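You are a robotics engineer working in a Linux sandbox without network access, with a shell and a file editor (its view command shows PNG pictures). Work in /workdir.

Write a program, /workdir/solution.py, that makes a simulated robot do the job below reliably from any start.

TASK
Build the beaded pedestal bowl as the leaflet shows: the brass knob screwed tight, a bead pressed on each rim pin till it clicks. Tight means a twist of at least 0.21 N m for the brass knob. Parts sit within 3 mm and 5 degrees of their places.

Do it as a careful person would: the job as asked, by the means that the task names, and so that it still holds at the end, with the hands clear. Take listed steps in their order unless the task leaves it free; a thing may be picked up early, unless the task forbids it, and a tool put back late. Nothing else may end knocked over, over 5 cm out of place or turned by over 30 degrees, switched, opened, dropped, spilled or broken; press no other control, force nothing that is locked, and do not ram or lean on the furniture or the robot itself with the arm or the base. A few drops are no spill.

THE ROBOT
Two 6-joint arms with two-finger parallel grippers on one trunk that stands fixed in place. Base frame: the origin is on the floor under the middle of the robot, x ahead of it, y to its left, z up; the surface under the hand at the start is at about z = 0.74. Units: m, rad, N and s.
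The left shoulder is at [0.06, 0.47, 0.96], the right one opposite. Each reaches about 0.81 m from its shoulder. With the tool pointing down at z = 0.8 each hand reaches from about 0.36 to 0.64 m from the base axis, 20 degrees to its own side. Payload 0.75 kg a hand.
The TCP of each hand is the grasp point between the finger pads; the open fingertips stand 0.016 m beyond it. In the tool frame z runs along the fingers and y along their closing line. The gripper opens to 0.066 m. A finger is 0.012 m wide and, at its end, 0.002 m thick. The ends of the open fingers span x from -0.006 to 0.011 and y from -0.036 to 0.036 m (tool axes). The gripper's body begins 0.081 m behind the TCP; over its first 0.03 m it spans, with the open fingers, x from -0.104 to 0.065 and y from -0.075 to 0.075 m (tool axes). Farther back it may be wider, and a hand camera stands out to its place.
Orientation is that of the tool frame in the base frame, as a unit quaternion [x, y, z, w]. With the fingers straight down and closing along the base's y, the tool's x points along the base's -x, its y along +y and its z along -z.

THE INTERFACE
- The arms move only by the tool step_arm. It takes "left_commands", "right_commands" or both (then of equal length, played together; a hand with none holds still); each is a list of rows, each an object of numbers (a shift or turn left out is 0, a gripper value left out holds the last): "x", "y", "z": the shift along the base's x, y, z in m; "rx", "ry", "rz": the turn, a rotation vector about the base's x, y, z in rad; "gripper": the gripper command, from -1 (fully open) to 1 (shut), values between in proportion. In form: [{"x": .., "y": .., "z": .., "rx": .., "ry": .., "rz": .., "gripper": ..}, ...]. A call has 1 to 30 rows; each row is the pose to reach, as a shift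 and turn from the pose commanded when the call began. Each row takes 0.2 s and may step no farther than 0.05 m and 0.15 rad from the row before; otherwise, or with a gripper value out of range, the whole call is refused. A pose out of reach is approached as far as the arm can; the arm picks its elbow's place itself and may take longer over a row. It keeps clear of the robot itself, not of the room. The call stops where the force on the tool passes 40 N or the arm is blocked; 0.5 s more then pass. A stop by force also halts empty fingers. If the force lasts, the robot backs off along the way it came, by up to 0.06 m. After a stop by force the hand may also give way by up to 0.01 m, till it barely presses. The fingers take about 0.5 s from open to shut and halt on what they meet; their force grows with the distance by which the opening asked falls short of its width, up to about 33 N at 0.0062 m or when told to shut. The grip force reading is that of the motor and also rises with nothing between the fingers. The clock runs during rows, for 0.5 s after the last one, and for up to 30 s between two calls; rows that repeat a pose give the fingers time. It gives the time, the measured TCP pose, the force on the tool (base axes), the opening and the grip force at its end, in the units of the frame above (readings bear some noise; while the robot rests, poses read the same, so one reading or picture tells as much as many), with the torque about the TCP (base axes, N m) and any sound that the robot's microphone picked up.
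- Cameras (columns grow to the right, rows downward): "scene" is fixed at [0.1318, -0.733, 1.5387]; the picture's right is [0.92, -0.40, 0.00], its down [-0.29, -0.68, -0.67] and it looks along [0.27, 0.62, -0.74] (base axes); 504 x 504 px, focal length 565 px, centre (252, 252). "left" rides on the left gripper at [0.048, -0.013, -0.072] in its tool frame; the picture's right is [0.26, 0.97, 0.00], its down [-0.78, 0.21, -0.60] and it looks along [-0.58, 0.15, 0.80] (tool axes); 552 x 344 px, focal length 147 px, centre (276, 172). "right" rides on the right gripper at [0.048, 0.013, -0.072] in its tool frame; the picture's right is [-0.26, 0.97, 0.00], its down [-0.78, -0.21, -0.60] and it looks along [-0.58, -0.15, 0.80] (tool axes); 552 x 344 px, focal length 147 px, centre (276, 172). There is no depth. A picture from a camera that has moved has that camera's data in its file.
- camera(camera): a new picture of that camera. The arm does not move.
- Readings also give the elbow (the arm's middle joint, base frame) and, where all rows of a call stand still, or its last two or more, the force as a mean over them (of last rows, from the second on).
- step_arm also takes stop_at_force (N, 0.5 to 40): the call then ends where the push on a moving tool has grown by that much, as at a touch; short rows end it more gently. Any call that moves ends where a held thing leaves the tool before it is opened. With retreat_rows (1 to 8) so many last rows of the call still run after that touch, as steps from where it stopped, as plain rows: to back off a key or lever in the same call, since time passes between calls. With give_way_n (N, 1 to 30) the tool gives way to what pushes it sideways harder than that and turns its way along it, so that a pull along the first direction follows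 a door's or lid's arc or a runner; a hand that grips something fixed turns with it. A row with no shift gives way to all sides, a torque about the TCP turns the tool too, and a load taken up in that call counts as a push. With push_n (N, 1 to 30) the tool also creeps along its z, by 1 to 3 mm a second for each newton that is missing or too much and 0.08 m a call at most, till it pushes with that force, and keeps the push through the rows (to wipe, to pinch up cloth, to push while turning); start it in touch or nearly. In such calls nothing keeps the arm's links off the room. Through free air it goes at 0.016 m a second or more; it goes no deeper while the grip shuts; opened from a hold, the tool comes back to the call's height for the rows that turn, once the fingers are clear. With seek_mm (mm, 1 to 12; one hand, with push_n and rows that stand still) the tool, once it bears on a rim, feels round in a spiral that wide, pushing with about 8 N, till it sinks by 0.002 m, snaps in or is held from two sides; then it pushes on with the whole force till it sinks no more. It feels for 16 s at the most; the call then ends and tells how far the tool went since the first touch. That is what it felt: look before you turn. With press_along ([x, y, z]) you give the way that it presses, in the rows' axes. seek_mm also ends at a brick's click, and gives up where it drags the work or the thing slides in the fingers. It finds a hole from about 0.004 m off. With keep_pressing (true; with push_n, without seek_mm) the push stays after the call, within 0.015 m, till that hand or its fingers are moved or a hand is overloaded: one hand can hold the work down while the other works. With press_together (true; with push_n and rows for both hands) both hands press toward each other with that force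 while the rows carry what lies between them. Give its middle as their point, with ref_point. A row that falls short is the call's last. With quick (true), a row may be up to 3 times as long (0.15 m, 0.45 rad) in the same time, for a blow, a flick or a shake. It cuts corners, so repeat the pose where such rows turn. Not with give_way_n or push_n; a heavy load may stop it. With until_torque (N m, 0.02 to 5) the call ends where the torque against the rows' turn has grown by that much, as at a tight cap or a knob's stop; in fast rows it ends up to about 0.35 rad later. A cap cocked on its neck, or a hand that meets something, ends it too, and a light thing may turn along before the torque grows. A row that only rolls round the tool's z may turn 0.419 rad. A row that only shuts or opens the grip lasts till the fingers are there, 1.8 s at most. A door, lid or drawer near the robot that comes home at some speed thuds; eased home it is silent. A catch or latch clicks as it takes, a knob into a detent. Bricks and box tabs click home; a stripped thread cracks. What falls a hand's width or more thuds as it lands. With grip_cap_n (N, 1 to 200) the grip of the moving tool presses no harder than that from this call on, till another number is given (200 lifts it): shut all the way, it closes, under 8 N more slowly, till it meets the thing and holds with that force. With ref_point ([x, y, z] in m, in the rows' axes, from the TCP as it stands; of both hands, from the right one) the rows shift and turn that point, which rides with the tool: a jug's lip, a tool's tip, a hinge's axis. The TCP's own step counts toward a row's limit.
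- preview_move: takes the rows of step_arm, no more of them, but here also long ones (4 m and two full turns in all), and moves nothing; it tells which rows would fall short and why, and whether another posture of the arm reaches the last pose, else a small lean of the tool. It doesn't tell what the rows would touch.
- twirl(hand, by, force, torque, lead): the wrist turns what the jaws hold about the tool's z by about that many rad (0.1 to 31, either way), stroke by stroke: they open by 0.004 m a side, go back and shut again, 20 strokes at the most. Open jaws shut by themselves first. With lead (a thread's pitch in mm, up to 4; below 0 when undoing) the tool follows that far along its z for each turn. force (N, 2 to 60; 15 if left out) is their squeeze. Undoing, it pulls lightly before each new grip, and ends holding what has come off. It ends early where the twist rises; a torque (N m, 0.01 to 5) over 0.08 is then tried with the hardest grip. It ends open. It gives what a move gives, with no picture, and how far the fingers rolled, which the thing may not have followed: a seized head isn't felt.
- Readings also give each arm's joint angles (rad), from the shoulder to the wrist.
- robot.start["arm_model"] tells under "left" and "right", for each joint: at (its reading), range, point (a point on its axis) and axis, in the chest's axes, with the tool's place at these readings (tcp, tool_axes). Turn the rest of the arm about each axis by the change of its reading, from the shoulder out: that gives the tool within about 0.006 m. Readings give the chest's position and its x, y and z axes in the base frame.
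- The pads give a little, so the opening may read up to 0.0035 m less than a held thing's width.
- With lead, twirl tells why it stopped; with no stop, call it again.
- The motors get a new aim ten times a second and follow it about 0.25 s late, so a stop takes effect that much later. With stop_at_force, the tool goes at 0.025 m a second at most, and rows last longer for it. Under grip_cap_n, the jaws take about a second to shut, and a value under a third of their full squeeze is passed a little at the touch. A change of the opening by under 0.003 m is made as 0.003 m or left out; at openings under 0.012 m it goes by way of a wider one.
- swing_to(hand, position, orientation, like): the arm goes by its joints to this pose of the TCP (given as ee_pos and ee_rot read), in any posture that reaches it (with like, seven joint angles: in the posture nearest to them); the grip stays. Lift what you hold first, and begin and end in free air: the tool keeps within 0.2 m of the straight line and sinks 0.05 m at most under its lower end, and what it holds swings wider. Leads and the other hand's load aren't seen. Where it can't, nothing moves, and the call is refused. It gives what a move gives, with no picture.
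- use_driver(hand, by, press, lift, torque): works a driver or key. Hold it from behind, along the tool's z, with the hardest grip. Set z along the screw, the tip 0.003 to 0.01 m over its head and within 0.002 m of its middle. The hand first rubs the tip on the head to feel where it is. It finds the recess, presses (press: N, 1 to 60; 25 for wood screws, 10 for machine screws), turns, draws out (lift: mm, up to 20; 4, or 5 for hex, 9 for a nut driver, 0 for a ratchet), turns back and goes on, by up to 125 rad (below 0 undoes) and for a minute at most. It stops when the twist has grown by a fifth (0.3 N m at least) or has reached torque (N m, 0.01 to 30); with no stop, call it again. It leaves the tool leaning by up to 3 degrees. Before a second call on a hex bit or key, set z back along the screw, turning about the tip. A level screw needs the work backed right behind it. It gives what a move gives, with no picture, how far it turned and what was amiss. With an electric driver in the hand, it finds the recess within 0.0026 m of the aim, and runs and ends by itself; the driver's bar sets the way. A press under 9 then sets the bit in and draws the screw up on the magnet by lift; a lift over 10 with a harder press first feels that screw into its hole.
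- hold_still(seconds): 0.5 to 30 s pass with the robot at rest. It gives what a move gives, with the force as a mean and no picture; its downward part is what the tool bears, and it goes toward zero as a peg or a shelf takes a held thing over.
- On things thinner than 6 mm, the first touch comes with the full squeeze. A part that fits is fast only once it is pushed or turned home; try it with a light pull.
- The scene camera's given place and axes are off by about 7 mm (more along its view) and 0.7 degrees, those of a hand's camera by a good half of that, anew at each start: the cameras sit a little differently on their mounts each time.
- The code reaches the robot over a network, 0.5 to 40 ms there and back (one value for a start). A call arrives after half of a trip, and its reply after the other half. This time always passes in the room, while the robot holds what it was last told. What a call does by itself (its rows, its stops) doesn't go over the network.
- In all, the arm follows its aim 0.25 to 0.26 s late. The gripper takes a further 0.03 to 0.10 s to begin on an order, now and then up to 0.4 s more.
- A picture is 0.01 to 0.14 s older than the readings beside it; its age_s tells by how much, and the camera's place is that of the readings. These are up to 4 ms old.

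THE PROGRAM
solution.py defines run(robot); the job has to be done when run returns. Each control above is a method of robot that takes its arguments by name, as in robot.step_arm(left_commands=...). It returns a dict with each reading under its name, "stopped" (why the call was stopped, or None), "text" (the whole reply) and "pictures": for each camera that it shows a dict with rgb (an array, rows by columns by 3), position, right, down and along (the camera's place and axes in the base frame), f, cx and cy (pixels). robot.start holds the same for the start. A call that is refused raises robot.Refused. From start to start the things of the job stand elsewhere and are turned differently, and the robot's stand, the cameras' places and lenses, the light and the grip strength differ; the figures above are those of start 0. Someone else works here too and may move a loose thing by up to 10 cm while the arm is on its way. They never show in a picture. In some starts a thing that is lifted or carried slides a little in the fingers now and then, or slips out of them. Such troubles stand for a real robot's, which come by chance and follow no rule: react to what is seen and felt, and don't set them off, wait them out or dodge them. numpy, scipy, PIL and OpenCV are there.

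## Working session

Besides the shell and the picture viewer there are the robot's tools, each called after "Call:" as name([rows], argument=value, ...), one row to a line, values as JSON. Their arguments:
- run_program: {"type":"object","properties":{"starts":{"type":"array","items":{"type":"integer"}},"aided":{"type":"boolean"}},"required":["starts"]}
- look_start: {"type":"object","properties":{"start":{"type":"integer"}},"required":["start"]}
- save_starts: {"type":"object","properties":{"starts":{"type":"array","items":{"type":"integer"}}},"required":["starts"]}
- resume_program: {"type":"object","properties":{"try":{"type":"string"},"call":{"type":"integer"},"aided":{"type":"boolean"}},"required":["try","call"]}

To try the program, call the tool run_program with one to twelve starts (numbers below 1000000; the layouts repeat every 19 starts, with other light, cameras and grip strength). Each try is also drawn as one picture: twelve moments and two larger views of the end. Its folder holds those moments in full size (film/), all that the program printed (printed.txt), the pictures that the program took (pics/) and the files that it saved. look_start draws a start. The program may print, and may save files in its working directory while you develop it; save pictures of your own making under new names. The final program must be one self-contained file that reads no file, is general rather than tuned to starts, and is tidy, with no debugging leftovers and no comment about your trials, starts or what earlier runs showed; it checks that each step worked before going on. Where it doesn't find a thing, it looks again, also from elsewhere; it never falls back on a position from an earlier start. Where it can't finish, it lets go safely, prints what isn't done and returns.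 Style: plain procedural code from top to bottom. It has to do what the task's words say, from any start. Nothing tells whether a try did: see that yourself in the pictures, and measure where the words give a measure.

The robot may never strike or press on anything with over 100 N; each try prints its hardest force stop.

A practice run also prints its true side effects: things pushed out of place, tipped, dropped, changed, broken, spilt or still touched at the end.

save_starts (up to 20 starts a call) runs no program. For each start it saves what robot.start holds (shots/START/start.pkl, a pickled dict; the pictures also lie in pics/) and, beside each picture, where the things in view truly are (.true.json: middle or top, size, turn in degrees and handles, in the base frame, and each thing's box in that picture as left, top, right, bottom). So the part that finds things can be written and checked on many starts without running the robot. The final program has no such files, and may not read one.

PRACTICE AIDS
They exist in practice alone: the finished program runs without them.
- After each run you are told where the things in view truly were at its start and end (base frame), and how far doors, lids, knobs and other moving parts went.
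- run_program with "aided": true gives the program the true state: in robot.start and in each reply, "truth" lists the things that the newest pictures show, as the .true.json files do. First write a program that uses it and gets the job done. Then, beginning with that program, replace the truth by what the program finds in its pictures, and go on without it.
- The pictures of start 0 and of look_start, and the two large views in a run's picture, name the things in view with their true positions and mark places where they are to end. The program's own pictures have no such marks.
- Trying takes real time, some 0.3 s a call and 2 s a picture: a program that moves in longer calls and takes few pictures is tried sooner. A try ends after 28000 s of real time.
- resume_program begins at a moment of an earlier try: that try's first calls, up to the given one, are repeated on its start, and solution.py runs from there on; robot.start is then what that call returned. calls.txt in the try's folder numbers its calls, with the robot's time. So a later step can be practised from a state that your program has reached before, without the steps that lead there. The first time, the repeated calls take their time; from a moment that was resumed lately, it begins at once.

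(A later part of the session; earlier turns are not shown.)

View /workdir/pics/a.png

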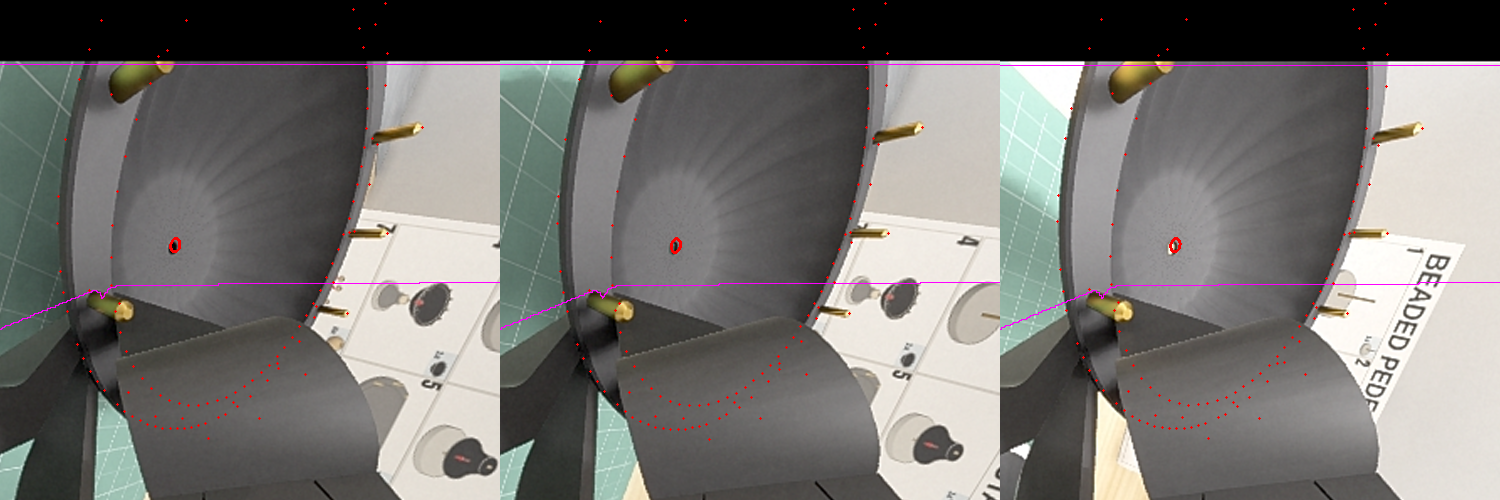

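```bash
cd /workdir; ls; ls dev runs; cat dev/p1_core.py
```

```text
dev
pics
runs
shots
solution.py
start0
dev:
003_start2.pkl
003_start2c.pkl
003_start6.pkl
003_start6c.pkl
a2.py
a3.py
a4.py
a5.py
a6.py
a7.py
a8.py
base.py
e2.py
e3.py
g.py
grid0.py
grid1.py
k.py
lv.py
p1_core.py
p2_vision.py
rp.py
t1.py
view.py
wrap.py

runs:
002_start1
003_start2
003_start6
004_start6
"""Build the beaded pedestal bowl with the right arm.

All places are in the frame of the cutting mat (origin in the middle of its top). The mat's 20 mm grid gives the
true pose of the hand camera in every picture; the arm's joint offsets are fitted to these poses as they come in.
"""
from types import SimpleNamespace

import cv2
import numpy as np
from scipy.spatial.transform import Rotation

PITCH = 0.02
MAT_HALF = np.array([0.16, 0.36])
JOINTS = [0, 1, 3, 4, 5, 6]
PLAY = np.array([0.0025, 0.0125, 0.0095, 0.001, 0.0045, 0.0015])   # lag of each joint behind its aim from friction
STIFFNESS = np.array([85.0, 85.0, 85.0, 10.0, 10.0, 10.0])
OPENING = 0.066
UP = np.array([0.0, 0.0, 1.0])

S = SimpleNamespace()


class Trouble(Exception):
    """A step that cannot be finished."""


# ---------------------------------------------------------------- geometry

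def turn(w):
    return cv2.Rodrigues(np.asarray(w, float))[0]


def turn_of(R):
    return Rotation.from_matrix(R).as_rotvec()


def nearest_rotation(M):
    U, _, V = np.linalg.svd(M)
    return U @ V


def gap(p, R, p0, R0):
    return np.r_[p - p0, turn_of(R @ R0.T)]


def length(v):
    return float(np.linalg.norm(v))


def at_height(p, z):
    return np.array([p[0], p[1], z])


def attitude(yaw, pitch=0.0, roll=0.0):
    """Tool axes: fingers down, leaning by pitch toward the heading yaw, the camera on the near side."""
    return turn([0, 0, yaw]) @ turn([0, -pitch, 0]) @ turn([roll, 0, 0]) @ np.diag([-1.0, 1.0, -1.0])


def heading(p):
    """Direction from the shoulder to a place."""
    shoulder = S.theta[:3] + turn(S.theta[3:6]) @ (S.arm.point[1] - S.origin)
    return float(np.arctan2(p[1] - shoulder[1], p[0] - shoulder[0]))


# ---------------------------------------------------------------- the mat's grid

def rays(pic, uv):
    uv = np.asarray(uv, float)
    return np.concatenate([(uv - [pic['cx'], pic['cy']]) / pic['f'], np.ones(uv.shape[:-1] + (1,))], -1)


def green_mask(rgb):
    soft = cv2.GaussianBlur(rgb.astype(np.float32), (0, 0), 1.5)
    r, g, b = soft[..., 0], soft[..., 1], soft[..., 2]
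    return (g - r > 0.05 * g) & (g > 50) & (g > 0.92 * b)


def grid_points(pic):
    """Rays through the middles of thin bright lines on the mat, and the lines' normals in the picture."""
    green = cv2.erode(green_mask(pic['rgb']).astype(np.uint8), np.ones((5, 5), np.uint8)) > 0
    g = cv2.GaussianBlur(np.log(pic['rgb'].astype(np.float32) @ np.float32([1, 0.5, 0.5]) + 20), (0, 0), 1.0)
    gx, gy = cv2.Sobel(g, -1, 1, 0, ksize=1) / 2, cv2.Sobel(g, -1, 0, 1, ksize=1) / 2
    xx, yy, xy = cv2.Sobel(g, -1, 2, 0, ksize=1), cv2.Sobel(g, -1, 0, 2, ksize=1), cv2.Sobel(g, -1, 1, 1, ksize=3) / 4
    angle = 0.5 * np.arctan2(-2 * cv2.GaussianBlur(xy, (0, 0), 1.2), cv2.GaussianBlur(yy - xx, (0, 0), 1.2))
    nx, ny = np.cos(angle), np.sin(angle)
    across = xx * nx * nx + 2 * xy * nx * ny + yy * ny * ny
    t = -(gx * nx + gy * ny) / np.minimum(across, -1e-6)
    ok = green & (across < -0.007) & (np.maximum(abs(t * nx), abs(t * ny)) <= 0.52)
    ok &= abs(xx + yy - across) < -0.5 * across
    v, u = np.nonzero(ok)
    return rays(pic, np.c_[u + 0.5 + (t * nx)[ok], v + 0.5 + (t * ny)[ok]]), np.c_[nx[ok], ny[ok]]


def grid_terms(ray, normal, f, c, R):
    """Where line points meet the mat, which way their line runs, and how that changes with the camera's pose."""
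    d = ray @ R.T
    down = np.maximum(-d[:, 2], 1e-3)
    a, b, h = d[:, 0] / down, d[:, 1] / down, c[2]
    gx = (R[0, :2] + a[:, None] * R[2, :2]) * (h / down / f)[:, None]
    gy = (R[1, :2] + b[:, None] * R[2, :2]) * (h / down / f)[:, None]
    sx, sy = np.hypot(*gx.T), np.hypot(*gy.T)
    ax, ay = abs((gx * normal).sum(1)) / sx, abs((gy * normal).sum(1)) / sy
    on_y = ay > ax
    one, zero = np.ones_like(a), np.zeros_like(a)
    J = np.where(on_y[:, None], np.c_[zero, one, b, h * (1 + b * b), -h * a * b, h * a],
                 np.c_[one, zero, a, h * a * b, -h * (1 + a * a), -h * b])
    per_pixel = np.where(on_y, sy, sx)
    usable = (np.maximum(ax, ay) > 0.95) & (per_pixel < 0.0045) & (down > 0.15)
    return c[:2] + h * np.c_[a, b], on_y, J, np.hypot(0.25 * per_pixel, 0.0003), usable


def grid_fit(ray, normal, f, c0, R0, seed, spread):
    """Fit the camera's pose to the grid, from a patch round the seed outward."""
    c, R = c0.copy(), R0.copy()
    hit, on_y, J, sigma, usable = grid_terms(ray, normal, f, c, R)
    far = np.hypot(*(hit - hit[seed]).T)
    for k in (0, 1):
        near = usable & (far < 0.03) & (on_y == k)
        c[k] -= np.angle(np.exp(2j * np.pi * hit[near, k] / PITCH).sum()) * PITCH / (2 * np.pi)
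    prior = 1 / np.array([0.02, 0.02, spread[0], spread[1], spread[1], spread[1]]) ** 2
    for reach, soft in ((0.03, 8), (0.03, 4), (0.045, 4), (0.065, 4), (0.1, 4), (0.15, 4), (0.25, 4), (1, 4), (1, 3), (1, 3), (1, 3)):
        hit, on_y, J, sigma, usable = grid_terms(ray, normal, f, c, R)
        value = np.where(on_y, hit[:, 1], hit[:, 0])
        miss = value - PITCH * np.round(value / PITCH)
        w = (usable & (far < reach)) / (1 + (miss / (soft * sigma)) ** 2) ** 2 / sigma ** 2 / 10
        H = (J * w[:, None]).T @ J + np.diag(prior)
        step = -np.linalg.solve(H, J.T @ (w * miss) + prior * gap(c, R, c0, R0))
        c, R = c + step[:3], turn(step[3:]) @ R
    return SimpleNamespace(c=c, R=R, H=H, good=int((usable & (abs(miss) < 2.5 * sigma)).sum()), all=int(usable.sum()))


def grid_pose(pic, c0, R0, spread):
    """The camera's pose over the mat, up to whole cells of the grid; None where too little of it shows."""
    ray, normal = grid_points(pic)
    hit, on_y, _, _, usable = grid_terms(ray, normal, pic['f'], c0, R0)
    index = np.nonzero(usable)[0]
    if len(index) < 150:
        return None
    seeds = index[np.linspace(0, len(index) - 1, 60).astype(int)]
    near = (np.linalg.norm(hit[seeds, None] - hit[None], axis=2) < 0.03) & usable
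    merit = np.minimum((near & on_y).sum(1), (near & ~on_y).sum(1))
    best = None
    for seed in seeds[np.argsort(-merit)][[0, 4, 8, 14, 20, 28]]:
        fit = grid_fit(ray, normal, pic['f'], c0, R0, seed, spread)
        if best is None or fit.good > best.good:
            best = fit
        if best.good > 0.85 * best.all:
            break
    return best if best.good > 0.65 * best.all else None


def cell_votes(pic, c, R, shifts):
    """How well the mat's outline fits the green area, for shifts of the camera by whole cells."""
    green = green_mask(pic['rgb'])[2::4, 2::4]
    soft = cv2.GaussianBlur(pic['rgb'].astype(np.float32), (0, 0), 1.5)[2::4, 2::4]
    wood = (soft[..., 0] > 0.99 * soft[..., 1]) & (soft[..., 0] > 1.05 * soft[..., 2]) & (soft[..., 0] > 90)
    v, u = np.mgrid[2:pic['rgb'].shape[0]:4, 2:pic['rgb'].shape[1]:4]
    d = rays(pic, np.stack([u, v], -1) + 0.5) @ R.T
    ok = d[..., 2] < -0.2 * np.linalg.norm(d, axis=-1)
    hit = c[:2] + c[2] * d[ok][:, :2] / -d[ok][:, 2:]
    inside = abs(hit[None] + PITCH * shifts[:, None, None]) < MAT_HALF
    return (inside[..., 0] * (green[ok] * 1.0 - wood[ok])) @ inside[..., 1].T


# ---------------------------------------------------------------- the arm's model

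def read_arm_model(start):
    model, chest = start['arm_model']['right'], np.array(start['chest position'])
    axis = np.array(model['axis'])[JOINTS]
    return SimpleNamespace(at=np.array(model['at'])[JOINTS], point=np.array(model['point'])[JOINTS] + chest,
                           axis=axis / np.linalg.norm(axis, axis=1)[:, None], tcp=np.array(model['tcp']) + chest,
                           R=nearest_rotation(np.array(model['tool_axes']).T))


def read_pose(reply, hand='right'):
    return np.array(reply[hand + '_ee_pos']), Rotation.from_quat(reply[hand + '_ee_rot']).as_matrix()


def nominal_tool(q):
    """Pose and Jacobian of the tool in the base frame, as the robot reckons them."""
    R, t, points, axes = np.eye(3), np.zeros(3), [], []
    for p, a, dq in zip(S.arm.point, S.arm.axis, q - S.arm.at):
        points.append(R @ p + t)
        axes.append(R @ a)
        Rj = turn(a * dq)
        t, R = R @ (p - Rj @ p) + t, R @ Rj
    tcp, axes = R @ S.arm.tcp + t, np.array(axes)
    return tcp, R @ S.arm.R, np.r_[np.cross(axes, tcp - np.array(points)).T, axes.T]


def fitted_tool(q):
    """The same in the mat's frame. S.theta: the mat's pose, the joints' offsets, the camera's seat."""
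    p, R, J = nominal_tool(q + S.theta[6:12])
    B = turn(S.theta[3:6])
    return B @ (p - S.origin) + S.theta[:3], B @ R, np.r_[B @ J[:3], B @ J[3:]]


def true_tool(q):
    """The fitted pose with the bend that the last picture showed."""
    p, R, J = fitted_tool(q)
    return p + S.bend[:3], turn(S.bend[3:]) @ R, J


def camera_on(p, R):
    return p + R @ (S.seat[0] + S.theta[12:15]), R @ turn(S.theta[15:18]) @ S.seat[1]


def joints_for(model, p, R, q):
    for _ in range(25):
        p0, R0, J = model(q)
        miss = gap(p, R, p0, R0)
        if length(miss) < 2e-5:
            break
        q = q + np.clip(np.linalg.solve(J.T @ J + 1e-6 * np.eye(6), J.T @ miss), -0.2, 0.2)
    return q


def calibrate():
    """Fit S.theta to the camera poses seen with an unloaded hand."""
    prior = 1 / np.r_[0.04, 0.04, 0.002, 0.002, 0.002, 0.08, [0.06] * 6, [0.004] * 3, [0.008] * 3] ** 2
    for _ in range(3):
        H, g = np.diag(prior), -prior * S.theta
        for q, fix, weight in S.fixes:
            p, R, J = fitted_tool(q)
            c, Rc = camera_on(p, R)
            A = np.zeros((6, 18))
            A[:, :6] = np.eye(6)
            A[:3, 3:6] = np.cross(np.eye(3), c - S.theta[:3]).T
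            A[:, 6:12] = J
            A[:3, 6:12] += np.cross(J[3:].T, c - p).T
            A[:3, 12:15] = A[3:, 15:18] = R
            miss = gap(fix.c, fix.R, c, Rc)
            W = weight / (1 + miss @ weight @ miss / 30)
            H, g = H + A.T @ W @ A, g + A.T @ W @ miss
        S.theta = S.theta + np.linalg.solve(H, g)


def look(learn=False):
    """A picture from the right hand with the camera's true pose (c, R); it also corrects the tool's pose."""
    pic = S.robot.camera(camera='right')['pictures']['right']
    p, R, _ = fitted_tool(S.q)
    c0, R0 = camera_on(*true_tool(S.q)[:2])
    fix = grid_pose(pic, c0, R0, (0.008, 0.08) if len(S.fixes) < 6 else (0.003, 0.02))
    if fix is not None:
        fix.c[:2] -= PITCH * np.round((fix.c - c0)[:2] / PITCH)
        if learn:
            slack = np.diag(np.array([0.0003] * 3 + [0.001] * 3) ** 2)
            S.fixes.append((S.q, fix, np.linalg.inv(np.linalg.inv(fix.H) + slack)))
            calibrate()
            p, R, _ = fitted_tool(S.q)
        c, Rc = camera_on(p, R)
        trust = np.diag(1 / np.array([0.001] * 3 + [0.003] * 3) ** 2) * (0.1 if S.loaded else 1.0)
        off = np.linalg.solve(fix.H + trust, fix.H @ gap(fix.c, fix.R, c, Rc))
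        S.bend = np.r_[off[:3] + np.cross(off[3:], p - c), off[3:]]
    S.p, S.R, _ = true_tool(S.q)
    view = SimpleNamespace(rgb=pic['rgb'], f=pic['f'], cx=pic['cx'], cy=pic['cy'], fix=fix, tool=(S.p, S.R), width=S.width)
    view.c, view.R = camera_on(S.p, S.R)
    return prepare(view)


# ---------------------------------------------------------------- moving

def note(reply):
    """Take in the readings of a call; the pose reading is finer than that of the joints."""
    S.reply, S.width = reply, reply['right_gripper_width']
    q = np.array(reply['right_joint angles'])[JOINTS]
    p, R, J = nominal_tool(q)
    w = np.array([1e4] * 3 + [1.2e3] * 3)
    S.q = q + np.linalg.lstsq(np.r_[J * w[:, None], 3e3 * np.eye(6)], np.r_[gap(*read_pose(reply), p, R) * w, np.zeros(6)], rcond=None)[0]
    S.p, S.R, _ = true_tool(S.q)


def as_row(shift, gripper=None):
    row = dict(zip(('x', 'y', 'z', 'rx', 'ry', 'rz'), map(float, shift)))
    if gripper is not None:
        row['gripper'] = float(gripper)
    return row


def play(aims, gripper=None, **options):
    """Send joint aims as rows of the tool's pose."""
    p0, R0, _ = nominal_tool(S.aim)
    steps, last = [], S.aim
    for aim in aims:
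        step = gap(*nominal_tool(aim)[:2], *nominal_tool(last)[:2])
        parts = int(max(length(step[:3]) / 0.045, length(step[3:]) / 0.135)) + 1
        steps += [last + (aim - last) * (i + 1) / parts for i in range(parts)]
        last = aim
    for first in range(0, len(steps), 30):
        rows = [as_row(gap(*nominal_tool(aim)[:2], p0, R0), gripper) for aim in steps[first:first + 30]]
        note(S.robot.step_arm(right_commands=rows, **options))
        S.aim = steps[first:first + 30][-1]
        p0, R0, _ = nominal_tool(S.aim)
        if S.reply['stopped']:
            S.aim = S.q + S.sag
            break


def move(*poses, step=0.03, gripper=None, free=True, **options):
    """Go through the poses in straight lines, each joint's aim led by its friction and sag."""
    path, (p0, R0), q = [S.q], (S.p, S.R), S.q
    for p, R in poses:
        way = gap(p, R, p0, R0)
        n = int(max(length(way[:3]) / step, length(way[3:]) / (4 * step))) + 1
        for i in range(1, n + 1):
            q = joints_for(true_tool, p0 + way[:3] * i / n, turn(way[3:] * i / n) @ R0, q)
            path.append(q)
        p0, R0 = p, R
    lead, aims = S.aim - S.q - S.sag, []
    for before, after in zip(path, path[1:]):
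        lead = np.where(abs(after - before) > 0.0005, PLAY * np.sign(after - before), lead)
        aims.append(after + S.sag + lead)
    q0 = S.q
    play(aims, gripper, **options)
    if free and not S.reply['stopped']:
        moved = abs(S.q - q0)
        S.sag = S.sag + np.clip(moved / 0.03, 0.35, 0.9) * (path[-1] - S.q) * (abs(path[-1] - q0) > 0.0005)


def settle(p, R, within=0.0006, tries=5):
    """Close in on a pose that is near."""
    for _ in range(tries):
        miss = gap(p, R, S.p, S.R)
        if length(miss[:2]) < within and abs(miss[2]) < 2 * within and length(miss[3:]) < 0.015:
            return
        move((p, R))


def set_jaws(width, **options):
    """Open or shut to a width; 0 grips."""
    note(S.robot.step_arm(right_commands=[as_row(np.zeros(6), np.clip(1 - 2 * width / OPENING, -1, 1))], **options))


def begin(robot):
    S.robot, S.arm = robot, read_arm_model(robot.start)
    S.origin, S.theta, S.bend, S.sag = np.array([0.4, -0.15, 0.745]), np.zeros(18), np.zeros(6), np.zeros(6)
    S.fixes, S.loaded = [], False
    pic = robot.start['pictures']['right']
    p, R = read_pose(robot.start)
    S.seat = R.T @ (pic['position'] - p), nearest_rotation(R.T @ np.array([pic['right'], pic['down'], pic['along']]).T)
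    note(robot.start)
    S.aim = S.q


def park_left_arm():
    p, _ = read_pose(S.reply, 'left')
    way = np.array([0.33, 0.45, 1.03]) - p
    n = int(length(way) / 0.04) + 1
    note(S.robot.step_arm(left_commands=[as_row(np.r_[way * i / n, 0, 0, 0]) for i in range(1, n + 1)]))


def find_mat():
    """Find which cell of the grid the camera is over, by the mat's outline."""
    shifts = np.arange(-6, 7)
    for x, y, z, yaw, pitch in ((-0.02, -0.2, 0.25, 0.2, -0.2), (0.0, -0.1, 0.27, 0.6, -0.2), (-0.04, -0.28, 0.22, 0.0, -0.1)):
        move((np.array([x, y, z]), attitude(yaw, pitch)))
        pic = S.robot.camera(camera='right')['pictures']['right']
        c0, R0 = camera_on(S.p, S.R)
        fix = grid_pose(pic, c0, R0, (0.008, 0.08))
        if fix is None:
            continue
        votes = cell_votes(pic, fix.c, fix.R, shifts)
        i, j = np.unravel_index(votes.argmax(), votes.shape)
        if votes[i, j] - np.sort(votes.ravel())[-2] >= 10:
            fix.c[:2] += PITCH * shifts[[i, j]]
            S.fixes.append((S.q, fix, np.diag(1 / np.array([0.001] * 3 + [0.003] * 3) ** 2)))
            calibrate()
            S.p, S.R, _ = true_tool(S.q)
            return
    raise Trouble('the mat was not found')


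def survey():
    """Look over the mat from many sides; this also calibrates the arm."""
    views = []
    for x, y, z, yaw, pitch, roll in ((0.0, -0.22, 0.16, -30, -10, 0), (0.02, -0.22, 0.13, 60, 0, 0), (-0.04, -0.2, 0.12, 20, 22, 0),
                                      (-0.05, -0.1, 0.15, 110, -5, 0), (-0.05, -0.05, 0.16, 40, -20, 0), (-0.06, 0.05, 0.16, 0, 0, 20),
                                      (-0.04, 0.12, 0.17, 60, 10, -15), (0.0, 0.17, 0.18, 55, 20, 0), (0.06, 0.03, 0.2, 100, 0, 0),
                                      (0.08, 0.0, 0.19, -20, 0, 0), (0.02, -0.03, 0.18, 40, 10, 0)):
        move((np.array([x, y, z]), attitude(*np.radians([yaw, pitch, roll]))))
        views.append(look(learn=True))
    return views
```

```bash
cd /workdir; cat dev/p2_vision.py; cat dev/e3.py; cat dev/wrap.py; cat dev/rp.py; cat dev/lv.py; cat dev/view.py
```

```text
# ---------------------------------------------------------------- seeing the parts

def revolve(profile, n=96):
    a = np.arange(n) * 2 * np.pi / n
    return np.concatenate([np.c_[r * np.cos(a), r * np.sin(a), np.full(n, z)] for r, z in profile])


def ball_profile(r, half_axis, half_height):
    z = half_axis * np.sin(np.linspace(-1, 1, 21) * np.arcsin(half_height / half_axis))
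    return np.c_[r * np.sqrt(1 - (z / half_axis) ** 2), z + half_height]


def shape(name, profile, rings=(), pins=False):
    """A turned part; its frame is in the middle of its underside. Rings are edges (radius, height, darker inside)."""
    profile = np.array(profile, float)
    return SimpleNamespace(name=name, skin=revolve(profile), rings=rings, pins=pins, profile=profile,
                           radius=profile[:, 0].max(), height=profile[:, 1].max())


PLINTH = shape('plinth', [(0.06, 0.001), (0.06, 0.0175)])
FOOT = shape('foot', [(0.049, 0.0), (0.049, 0.002), (0.022, 0.052)], [(0.0037, 0.052, False)])
COLLAR = shape('collar', ball_profile(0.02, 0.0135, 0.013), [(0.0037, 0.0255, True)])
DISH = shape('dish', [(0.085, 0.052), (0.085, 0.056)], [(0.072, 0.056, False)], pins=True)
KNOB = shape('knob', [(0.014, 0.0), (0.014, 0.015), (0.012, 0.0175), (0.007, 0.0195), (0.001, 0.02)])
BEAD = shape('bead', ball_profile(0.011, 0.011, 0.01), [(0.0027, 0.019, True)])
PIN_RING, PIN_FOOT, PIN_TOP, PIN_RADIUS = 0.079, 0.056, 0.071, 0.0024
PIN_ANGLES = np.arange(12) * np.pi / 6
FINGER = np.array([(x, y, z) for z, x0, x1, y1 in ((0.017, -0.003, 0.009, 0.003), (-0.03, -0.012, 0.021, 0.026),
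                                                    (-0.05, -0.016, 0.028, 0.042), (-0.066, -0.03, 0.03, 0.042),
                                                    (-0.08, -0.06, 0.025, 0.042))
                   for x in (x0, x1) for y in (0.0, y1)])


def project(view, points):
    q = (points - view.c) @ view.R
    return view.f * q[..., :2] / np.maximum(q[..., 2:], 1e-4) + [view.cx, view.cy]


def sample(image, uv):
    uv = np.clip(uv - 0.5, -50, 5000).astype(np.float32)
    return cv2.remap(image, uv[..., 0], uv[..., 1], cv2.INTER_LINEAR)


def blot(mask, view, points, margin):
    hull = cv2.convexHull(np.clip(project(view, points), -3000, 3000).astype(np.float32)).round().astype(np.int32)
    cv2.fillConvexPoly(mask, hull, 0)
    cv2.polylines(mask, [hull], True, 0, 2 * margin + 1)


def prepare(view):
    """Add the picture as numbers, and where it is clear of the fingers."""
    view.image = view.rgb.astype(np.float32)
    view.clear = np.zeros(view.rgb.shape[:2], np.float32)
    view.clear[2:-2, 2:-2] = 1
    for side in (-1, 1):
        blot(view.clear, view, view.tool[0] + ((FINGER + [0, view.width / 2, 0]) * [1, side, 1]) @ view.tool[1].T, 1)
    return view


def outline(view, part, p, R):
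    """Points on the part's silhouette and rings, their outward normals in the picture, and their kind."""
    skin = p + part.skin @ R.T
    uv = project(view, skin)
    a = np.arange(72) * np.pi / 36
    normal = np.c_[np.cos(a), np.sin(a)]
    index = (uv @ normal.T).argmax(0)
    keep = np.unique(index, return_index=True)[1]
    points, normals, kinds = [skin[index[keep]]], [normal[keep]], [np.zeros(len(keep), int)]
    for r, z, dark in part.rings:
        ring = p + revolve([(r, z)], 60 if r > 0.01 else 16) @ R.T
        uv = project(view, ring)
        along = np.roll(uv, 1, 0) - np.roll(uv, -1, 0)
        n = np.c_[along[:, 1], -along[:, 0]] / np.maximum(np.hypot(*along.T), 1e-6)[:, None]
        points.append(ring)
        normals.append(n * np.sign(((uv - uv.mean(0)) * n).sum()))
        kinds.append(np.full(len(ring), 2 if dark else 1))
    return np.concatenate(points), np.concatenate(normals), np.concatenate(kinds)


def peak(score):
    """Place (in samples, between them) and height of each row's maximum."""
    k = np.clip(score.argmax(1), 1, score.shape[1] - 2)
    a, b, c = (score[np.arange(len(k)), k + i] for i in (-1, 0, 1))
    return k + np.clip(0.5 * (a - c) / np.minimum(a - 2 * b + c, -1e-6), -1, 1), np.where((b >= a) & (b >= c), b, 0)


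def edge_offsets(view, uv, normal, kind, reach):
    """How far along its normal the picture's edge lies from each point, and how plain it is (0 to 1)."""
    t = np.arange(-reach - 1, reach + 1.01, 0.5)
    line = uv[:, None] + t[None, :, None] * normal[:, None]
    side = np.c_[-normal[:, 1], normal[:, 0]][:, None] * 0.6
    colour = (sample(view.image, line - side) + sample(view.image, line + side)) / 2
    rise = colour[:, 4:] - colour[:, :-4]
    bright = rise.mean(2)
    strength = abs(bright) + 1.5 * np.linalg.norm(rise - bright[..., None], axis=2)
    strength = np.where(kind[:, None] == 2, np.maximum(bright, 0), strength)
    place, height = peak(strength * (1 - 0.3 * (t[2:-2] / reach) ** 2))
    offset = t[2] + 0.5 * place
    seen = sample(view.clear, uv[:, None] + (offset[:, None] + [-1.5, 1.5])[..., None] * normal[:, None]).min(1) > 0.99
    return offset, np.clip((height - 5) / 20, 0, 1), seen


def pin_points(p, R, z):
    return p + np.c_[PIN_RING * np.cos(PIN_ANGLES), PIN_RING * np.sin(PIN_ANGLES), np.full(12, z)] @ R.T


def pin_offsets(view, p, R, reach, skip):
    """The same for the sides of the pins, as yellow stripes on the dark dish."""
    base, top = pin_points(p, R, PIN_FOOT), pin_points(p, R, PIN_TOP)
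    out = []
    for k in range(12):
        a, b = project(view, np.array([base[k], top[k]]))
        if k in skip or (base[k] - view.c) @ view.R[:, 2] < 0.02:
            continue
        middle = (base[k] + top[k]) / 2
        n = np.array([b[1] - a[1], a[0] - b[0]]) / max(length(b - a), 1e-6)
        across = np.cross(R[:, 2], middle - view.c)
        half = abs((project(view, middle + PIN_RADIUS * across / max(length(across), 1e-9)) - project(view, middle)) @ n)
        t = np.arange(-reach, reach + 0.01, 0.5)
        for share in (0.15, 0.5, 0.85):
            point = base[k] + share * (top[k] - base[k])
            line = project(view, point) + (t[None] + (half * np.array([-0.6, 0, 0.6, -1, 1]) + [0, 0, 0, -2, 2])[:, None])[..., None] * n
            colour = sample(view.image, line)
            yellow = (colour[..., 0] + colour[..., 1] - 2 * colour[..., 2]) / (colour.sum(2) + 60)
            place, height = peak((yellow[:3].mean(0) - yellow[3:].max(0))[None])
            seen = sample(view.clear, line).min() > 0.99
            out.append((point, n, t[0] + 0.5 * place[0], np.clip((height[0] - 0.04) / 0.12, 0, 1), seen))
    return [np.array(column) for column in zip(*out)]


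def fit_part(views, part, p0, R0, spread, reaches=(6, 4, 3, 2, 2), skip=()):
    """Fit a part's pose to pictures. spread: how far off its place (3) and turn (3) may be."""
    p, R, swell = p0.copy(), R0.copy(), 0.0
    prior = 1 / np.r_[spread, 0.4] ** 2
    for reach in reaches:
        rows, misses, weights, kinds, plain = [], [], [], [], []
        for view in views:
            points, normal, kind = outline(view, part, p, R)
            offset, quality, seen = edge_offsets(view, project(view, points), normal, kind, reach)
            found = [points, normal, offset, quality, seen, kind]
            pins = pin_offsets(view, p, R, reach, skip) if part.pins else []
            if pins:
                found = [np.concatenate(pair) for pair in zip(found, pins + [np.full(len(pins[0]), 3)])]
            seen = found[4] & ((found[0] - view.c) @ view.R[:, 2] > 0.02)
            points, normal, offset, quality, _, kind = (column[seen] for column in found)
            q = (points - view.c) @ view.R
            pull = np.c_[normal, -(normal * q[:, :2]).sum(1) / q[:, 2]] * (view.f / q[:, 2:]) @ view.R.T
            rows.append(np.c_[pull, np.cross(points - p, pull), kind == 0])
            misses.append(offset - swell * (kind == 0))
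            weights.append(quality)
            kinds.append(kind)
        J, miss, quality, kind = (np.concatenate(column) for column in (rows, misses, weights, kinds))
        step = np.zeros(7)
        for soft in (reach, reach / 2, max(reach / 4, 0.7), max(reach / 4, 0.7)):
            w = quality / (1 + ((miss - J @ step) / soft) ** 2) ** 2 / 0.7 ** 2
            H = (J * w[:, None]).T @ J + np.diag(prior)
            step = np.linalg.solve(H, J.T @ (w * miss) - prior * np.r_[gap(p, R, p0, R0), swell])
        p, R, swell = p + step[:3], turn(step[3:6]) @ R, swell + step[6]
    agree = (abs(miss - J @ step) < 0.9) & (quality > 0.25)
    share = [agree[kind == k].mean() if (kind == k).sum() >= 6 else np.nan for k in range(4)]
    return SimpleNamespace(p=p, R=R, swell=swell, outline=share[0], ring=np.fmax(share[1], share[2]), pins=share[3],
                           count=int(agree.sum()), doubt=np.sqrt(np.diag(np.linalg.inv(H))))


def say(tag, p=None, R=None):
    r = S.reply
    print(tag, 'p', np.round(S.p * 1000, 1), '' if p is None else 'miss ' + str(np.round(gap(S.p, S.R, p, R) * 1000, 1)), 'w %.1f' % (S.width * 1000), 'F', r['right_force'], 'bend', np.round(S.bend * 1000, 1), r['stopped'] or '', [l for l in r['text'].split('\n') if 'sound' in l or 'hear' in l or 'click' in l], '#%d' % (len(SPY.log) - 1))

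def carry(xy, z_grip, width, z_place, z_clear):
    p = at_height(xy, z_grip); R = attitude(heading(p))
    move((at_height(S.p, max(S.p[2], 0.17)), S.R), (at_height(p, 0.17), R), (p + 0.04 * UP, R), gripper=1 - 2 * width / OPENING); say('over', p + 0.04 * UP, R)
    look(True); move((p, R), step=0.012); say('down', p, R); look(); settle(p, R); say('settled', p, R)
    set_jaws(0); say('grip'); look()
    S.loaded = True
    t = np.array([0.05, 0.0, z_clear]); Rt = attitude(heading(t))
    move((at_height(p, z_clear + 0.015), R), step=0.02); look(); say('lift')
    move((t + 0.015 * UP, Rt), step=0.02); look(); say('hover', t + 0.015 * UP, Rt)
    move((t, Rt), step=0.006); look(); say('near', t, Rt)
    settle(t, Rt, 0.0004); look(); say('settled', t, Rt)
    for z in (z_clear - 0.008, z_clear - 0.016):
        if z > z_place:
            move((at_height(t, z), Rt), step=0.003, free=False); look(); say('in', at_height(t, z), Rt)
    move((at_height(t, z_place - 0.004), Rt), step=0.008, free=False); look(); say('seat', at_height(t, z_place), Rt)
    set_jaws(width); S.loaded = False; say('open'); look()
    move((at_height(t, 0.17), Rt)); look()

def run(robot):
    np.set_printoptions(suppress=True, linewidth=200)
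    begin(robot); park_left_arm(); find_mat(); survey()
    print('theta', np.round(S.theta * 1000, 1), len(S.fixes))
    carry([-0.085, 0.125], 0.056, 0.064, 0.056 + 0.018, 0.056 + 0.114)
    carry([-0.1, 0.03], 0.021, 0.058, 0.021 + 0.070, 0.021 + 0.114)
    robot.camera(camera='scene')
    # dish
    centre = np.array([0.05, 0.255, 0.0]); a = np.radians(45.0); u = np.array([np.cos(a), np.sin(a), 0])
    R = attitude(a - np.pi / 2, 0, np.radians(42))
    print(R.round(2))
    rim = centre - 0.0785 * u + 0.055 * UP
    p = rim + R[:, 2] * 0.012
    move((at_height(S.p, 0.2), S.R), (at_height(p - 0.06 * R[:, 2], 0.2), R), (p - 0.06 * R[:, 2], R), gripper=1 - 2 * 0.03 / OPENING); look(True); say('pre')
    settle(p - 0.06 * R[:, 2], R)
    move((p, R), step=0.01); look(); say('in', p, R); settle(p, R); robot.camera(camera='scene')
    set_jaws(0); say('grip'); look(); robot.camera(camera='scene')
    S.loaded = True
    move((p + 0.03 * UP, R), step=0.008); look(); say('lift'); robot.camera(camera='scene')
    move((p + 0.13 * UP, R), step=0.015); look(); say('lift'); robot.camera(camera='scene')
    move((p + 0.01 * UP, R), step=0.015); move((p, R), step=0.005, free=False); say('down'); set_jaws(0.03); move((p - 0.06 * R[:, 2], R), step=0.01)


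# ---- development wrapper (not part of the final program) ----
import pickle as _pickle, time as _time, traceback as _tb
_inner_run = run
class _Spy:
    def __init__(self, robot):
        self._r = robot; self.Refused = robot.Refused; self.start = robot.start
        self.log = [dict(call='start', args={}, reply=self._plain(robot.start))]
    def _plain(self, r):
        d = {k: v for k, v in r.items() if k != 'pictures'}
        d['pictures'] = {c: dict(p) for c, p in r.get('pictures', {}).items()}
        return d
    def __getattr__(self, name):
        f = getattr(self._r, name)
        def call(**kw):
            try:
                r = f(**kw)
            except self._r.Refused as e:
                self.log.append(dict(call=name, args=kw, refused=str(e))); raise
            self.log.append(dict(call=name, args=kw, reply=self._plain(r)))
            return r
        return call
def run(robot):
    global SPY
    SPY = _Spy(robot)
    try:
        _inner_run(SPY)
    except Exception:
        print(_tb.format_exc())
    finally:
        _pickle.dump(SPY.log, open('log.pkl', 'wb'))
"""Offline replay: rebuild calibrated views from a log."""
import sys, glob; sys.path.insert(0,'/workdir/dev')
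from view import load, sheet, pickle, topview
for _f in sorted(glob.glob('/workdir/dev/p[1-3]_*.py')): exec(compile(open(_f).read(),_f,'exec'))
np.set_printoptions(linewidth=200,suppress=True,precision=2)
def views_of(run, learn=lambda i,n,w: n<13 or w>0.05):
    L=load(run)
    class Fake:
        start=L[0]['reply']
        def camera(self,camera): return self.cur
    F=Fake(); begin(F); out={}
    for i,e in enumerate(L[1:],1):
        if 'reply' not in e: continue
        if e['call']!='camera':
            if 'right_ee_pos' in e['reply']: note(e['reply'])
        elif e['args']['camera']=='right':
            F.cur=e['reply']
            if not S.fixes:
                pic=F.cur['pictures']['right']; fix=grid_pose(pic,*camera_on(S.p,S.R),(0.008,0.08)); sh=np.arange(-6,7)
                if fix is None: continue
                v=cell_votes(pic,fix.c,fix.R,sh); a,b=np.unravel_index(v.argmax(),v.shape); fix.c[:2]+=PITCH*sh[[a,b]]
                S.fixes.append((S.q,fix,np.diag(1/np.array([0.001]*3+[0.003]*3)**2))); calibrate()
            out[i]=look(learn(i,len(out),S.width))
    return out
def draw(view,items,size=400,gain=1.3,full=False):
    """items: (part,p,R)"""
    pts=[]
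    for part,p,R in items:
        pts.append(outline(view,part,p,R)[0])
        if part.pins: pts+= [pin_points(p,R,z) for z in (PIN_FOOT,PIN_TOP)]
    uv=project(view,np.concatenate(pts)) if pts else np.zeros((0,2))
    if full: s=size/552; o=np.zeros(2); sz=(size,int(344*s))
    else:
        w=np.clip(uv,0,[552,344]); lo,hi=w.min(0),w.max(0); s=size/max((hi-lo).max()*1.3,20); o=(lo+hi)/2-size/2/s; sz=(size,size)
    M=np.array([[s,0,-s*(o[0]-.5)-.5],[0,s,-s*(o[1]-.5)-.5]])
    im=(255*(view.rgb/255.)**(1/gain)).astype(np.uint8); im=cv2.warpAffine(im,M,sz,flags=cv2.INTER_CUBIC)
    m=cv2.warpAffine(view.clear,M,sz)>0.5; e=m^(cv2.erode(m.astype(np.uint8),np.ones((3,3),np.uint8))>0); im[e]=(255,0,255)
    for u in (uv-o)*s:
        if abs(u).max()<5000: cv2.circle(im,(int(u[0]),int(u[1])),1,(255,0,0),-1)
    return im
TRUE=dict(plinth=(.05,0,0),foot=(-.085,.125,0),collar=(-.1,.03,0),knob=(-.1,-.05,0),dish=(.05,.255,0))
import sys; from view import *
def pics(run,cam=None,lo=0,hi=10**9):
    L=load(run); return [(i,p) for i,e in enumerate(L) if e['call']=='camera' and lo<=i<=hi for c,p in e['reply']['pictures'].items() if cam in (None,c)]
def lab(i,im):
    im=im.copy(); cv2.putText(im,str(i),(4,16),0,0.6,(255,0,0),2); return im
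if __name__=='__main__':
    run=sys.argv[1]; want=[int(a) for a in sys.argv[2].split(',')]; P=pics(run)
    sel=[min(P,key=lambda x:abs(x[0]-w)) for w in want]
    g=float(sys.argv[4]) if len(sys.argv)>4 else 1.3
    def prep(p):
        im=p['rgb']
        if im.shape[0]==504: im=cv2.resize(im[80:394],(552,344))
        return (255*(im/255.)**(1/g)).astype(np.uint8)
    sheet([lab(i,prep(p)) for i,p in sel],int(sys.argv[3]) if len(sys.argv)>3 else 3,'a.png')
import pickle, sys, numpy as np, cv2
def load(run): return pickle.load(open(f'/workdir/runs/{run}/log.pkl','rb'))
def sheet(ims, cols, out, scale=1.0):
    ims=[cv2.resize(i,None,fx=scale,fy=scale,interpolation=cv2.INTER_CUBIC) if scale!=1 else i for i in ims]
    h=max(i.shape[0] for i in ims); w=max(i.shape[1] for i in ims)
    rows=(len(ims)+cols-1)//cols
    W=np.zeros((rows*h,cols*w,3),np.uint8)
    for k,i in enumerate(ims): W[(k//cols)*h:(k//cols)*h+i.shape[0],(k%cols)*w:(k%cols)*w+i.shape[1]]=i
    cv2.imwrite('/workdir/pics/'+out,W[:,:,::-1])
def cam_of(p):
    return np.array(p['position'],float), np.array([p['right'],p['down'],p['along']],float)
def topview(p, z=0.746, x=(0.22,0.62), y=(-0.55,0.25), res=0.001, pose=None):
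    c,R=cam_of(p) if pose is None else pose
    X,Y=np.meshgrid(np.arange(x[1],x[0],-res),np.arange(y[1],y[0],-res),indexing='ij')
    Q=(np.stack([X,Y,np.full_like(X,z)],-1)-c)@R.T
    d=np.maximum(Q[...,2],1e-6)
    u=p['cx']+p['f']*Q[...,0]/d-0.5; v=p['cy']+p['f']*Q[...,1]/d-0.5
    return cv2.remap(p['rgb'],np.clip(u,-10,2000).astype(np.float32),np.clip(v,-10,2000).astype(np.float32),cv2.INTER_CUBIC)
```

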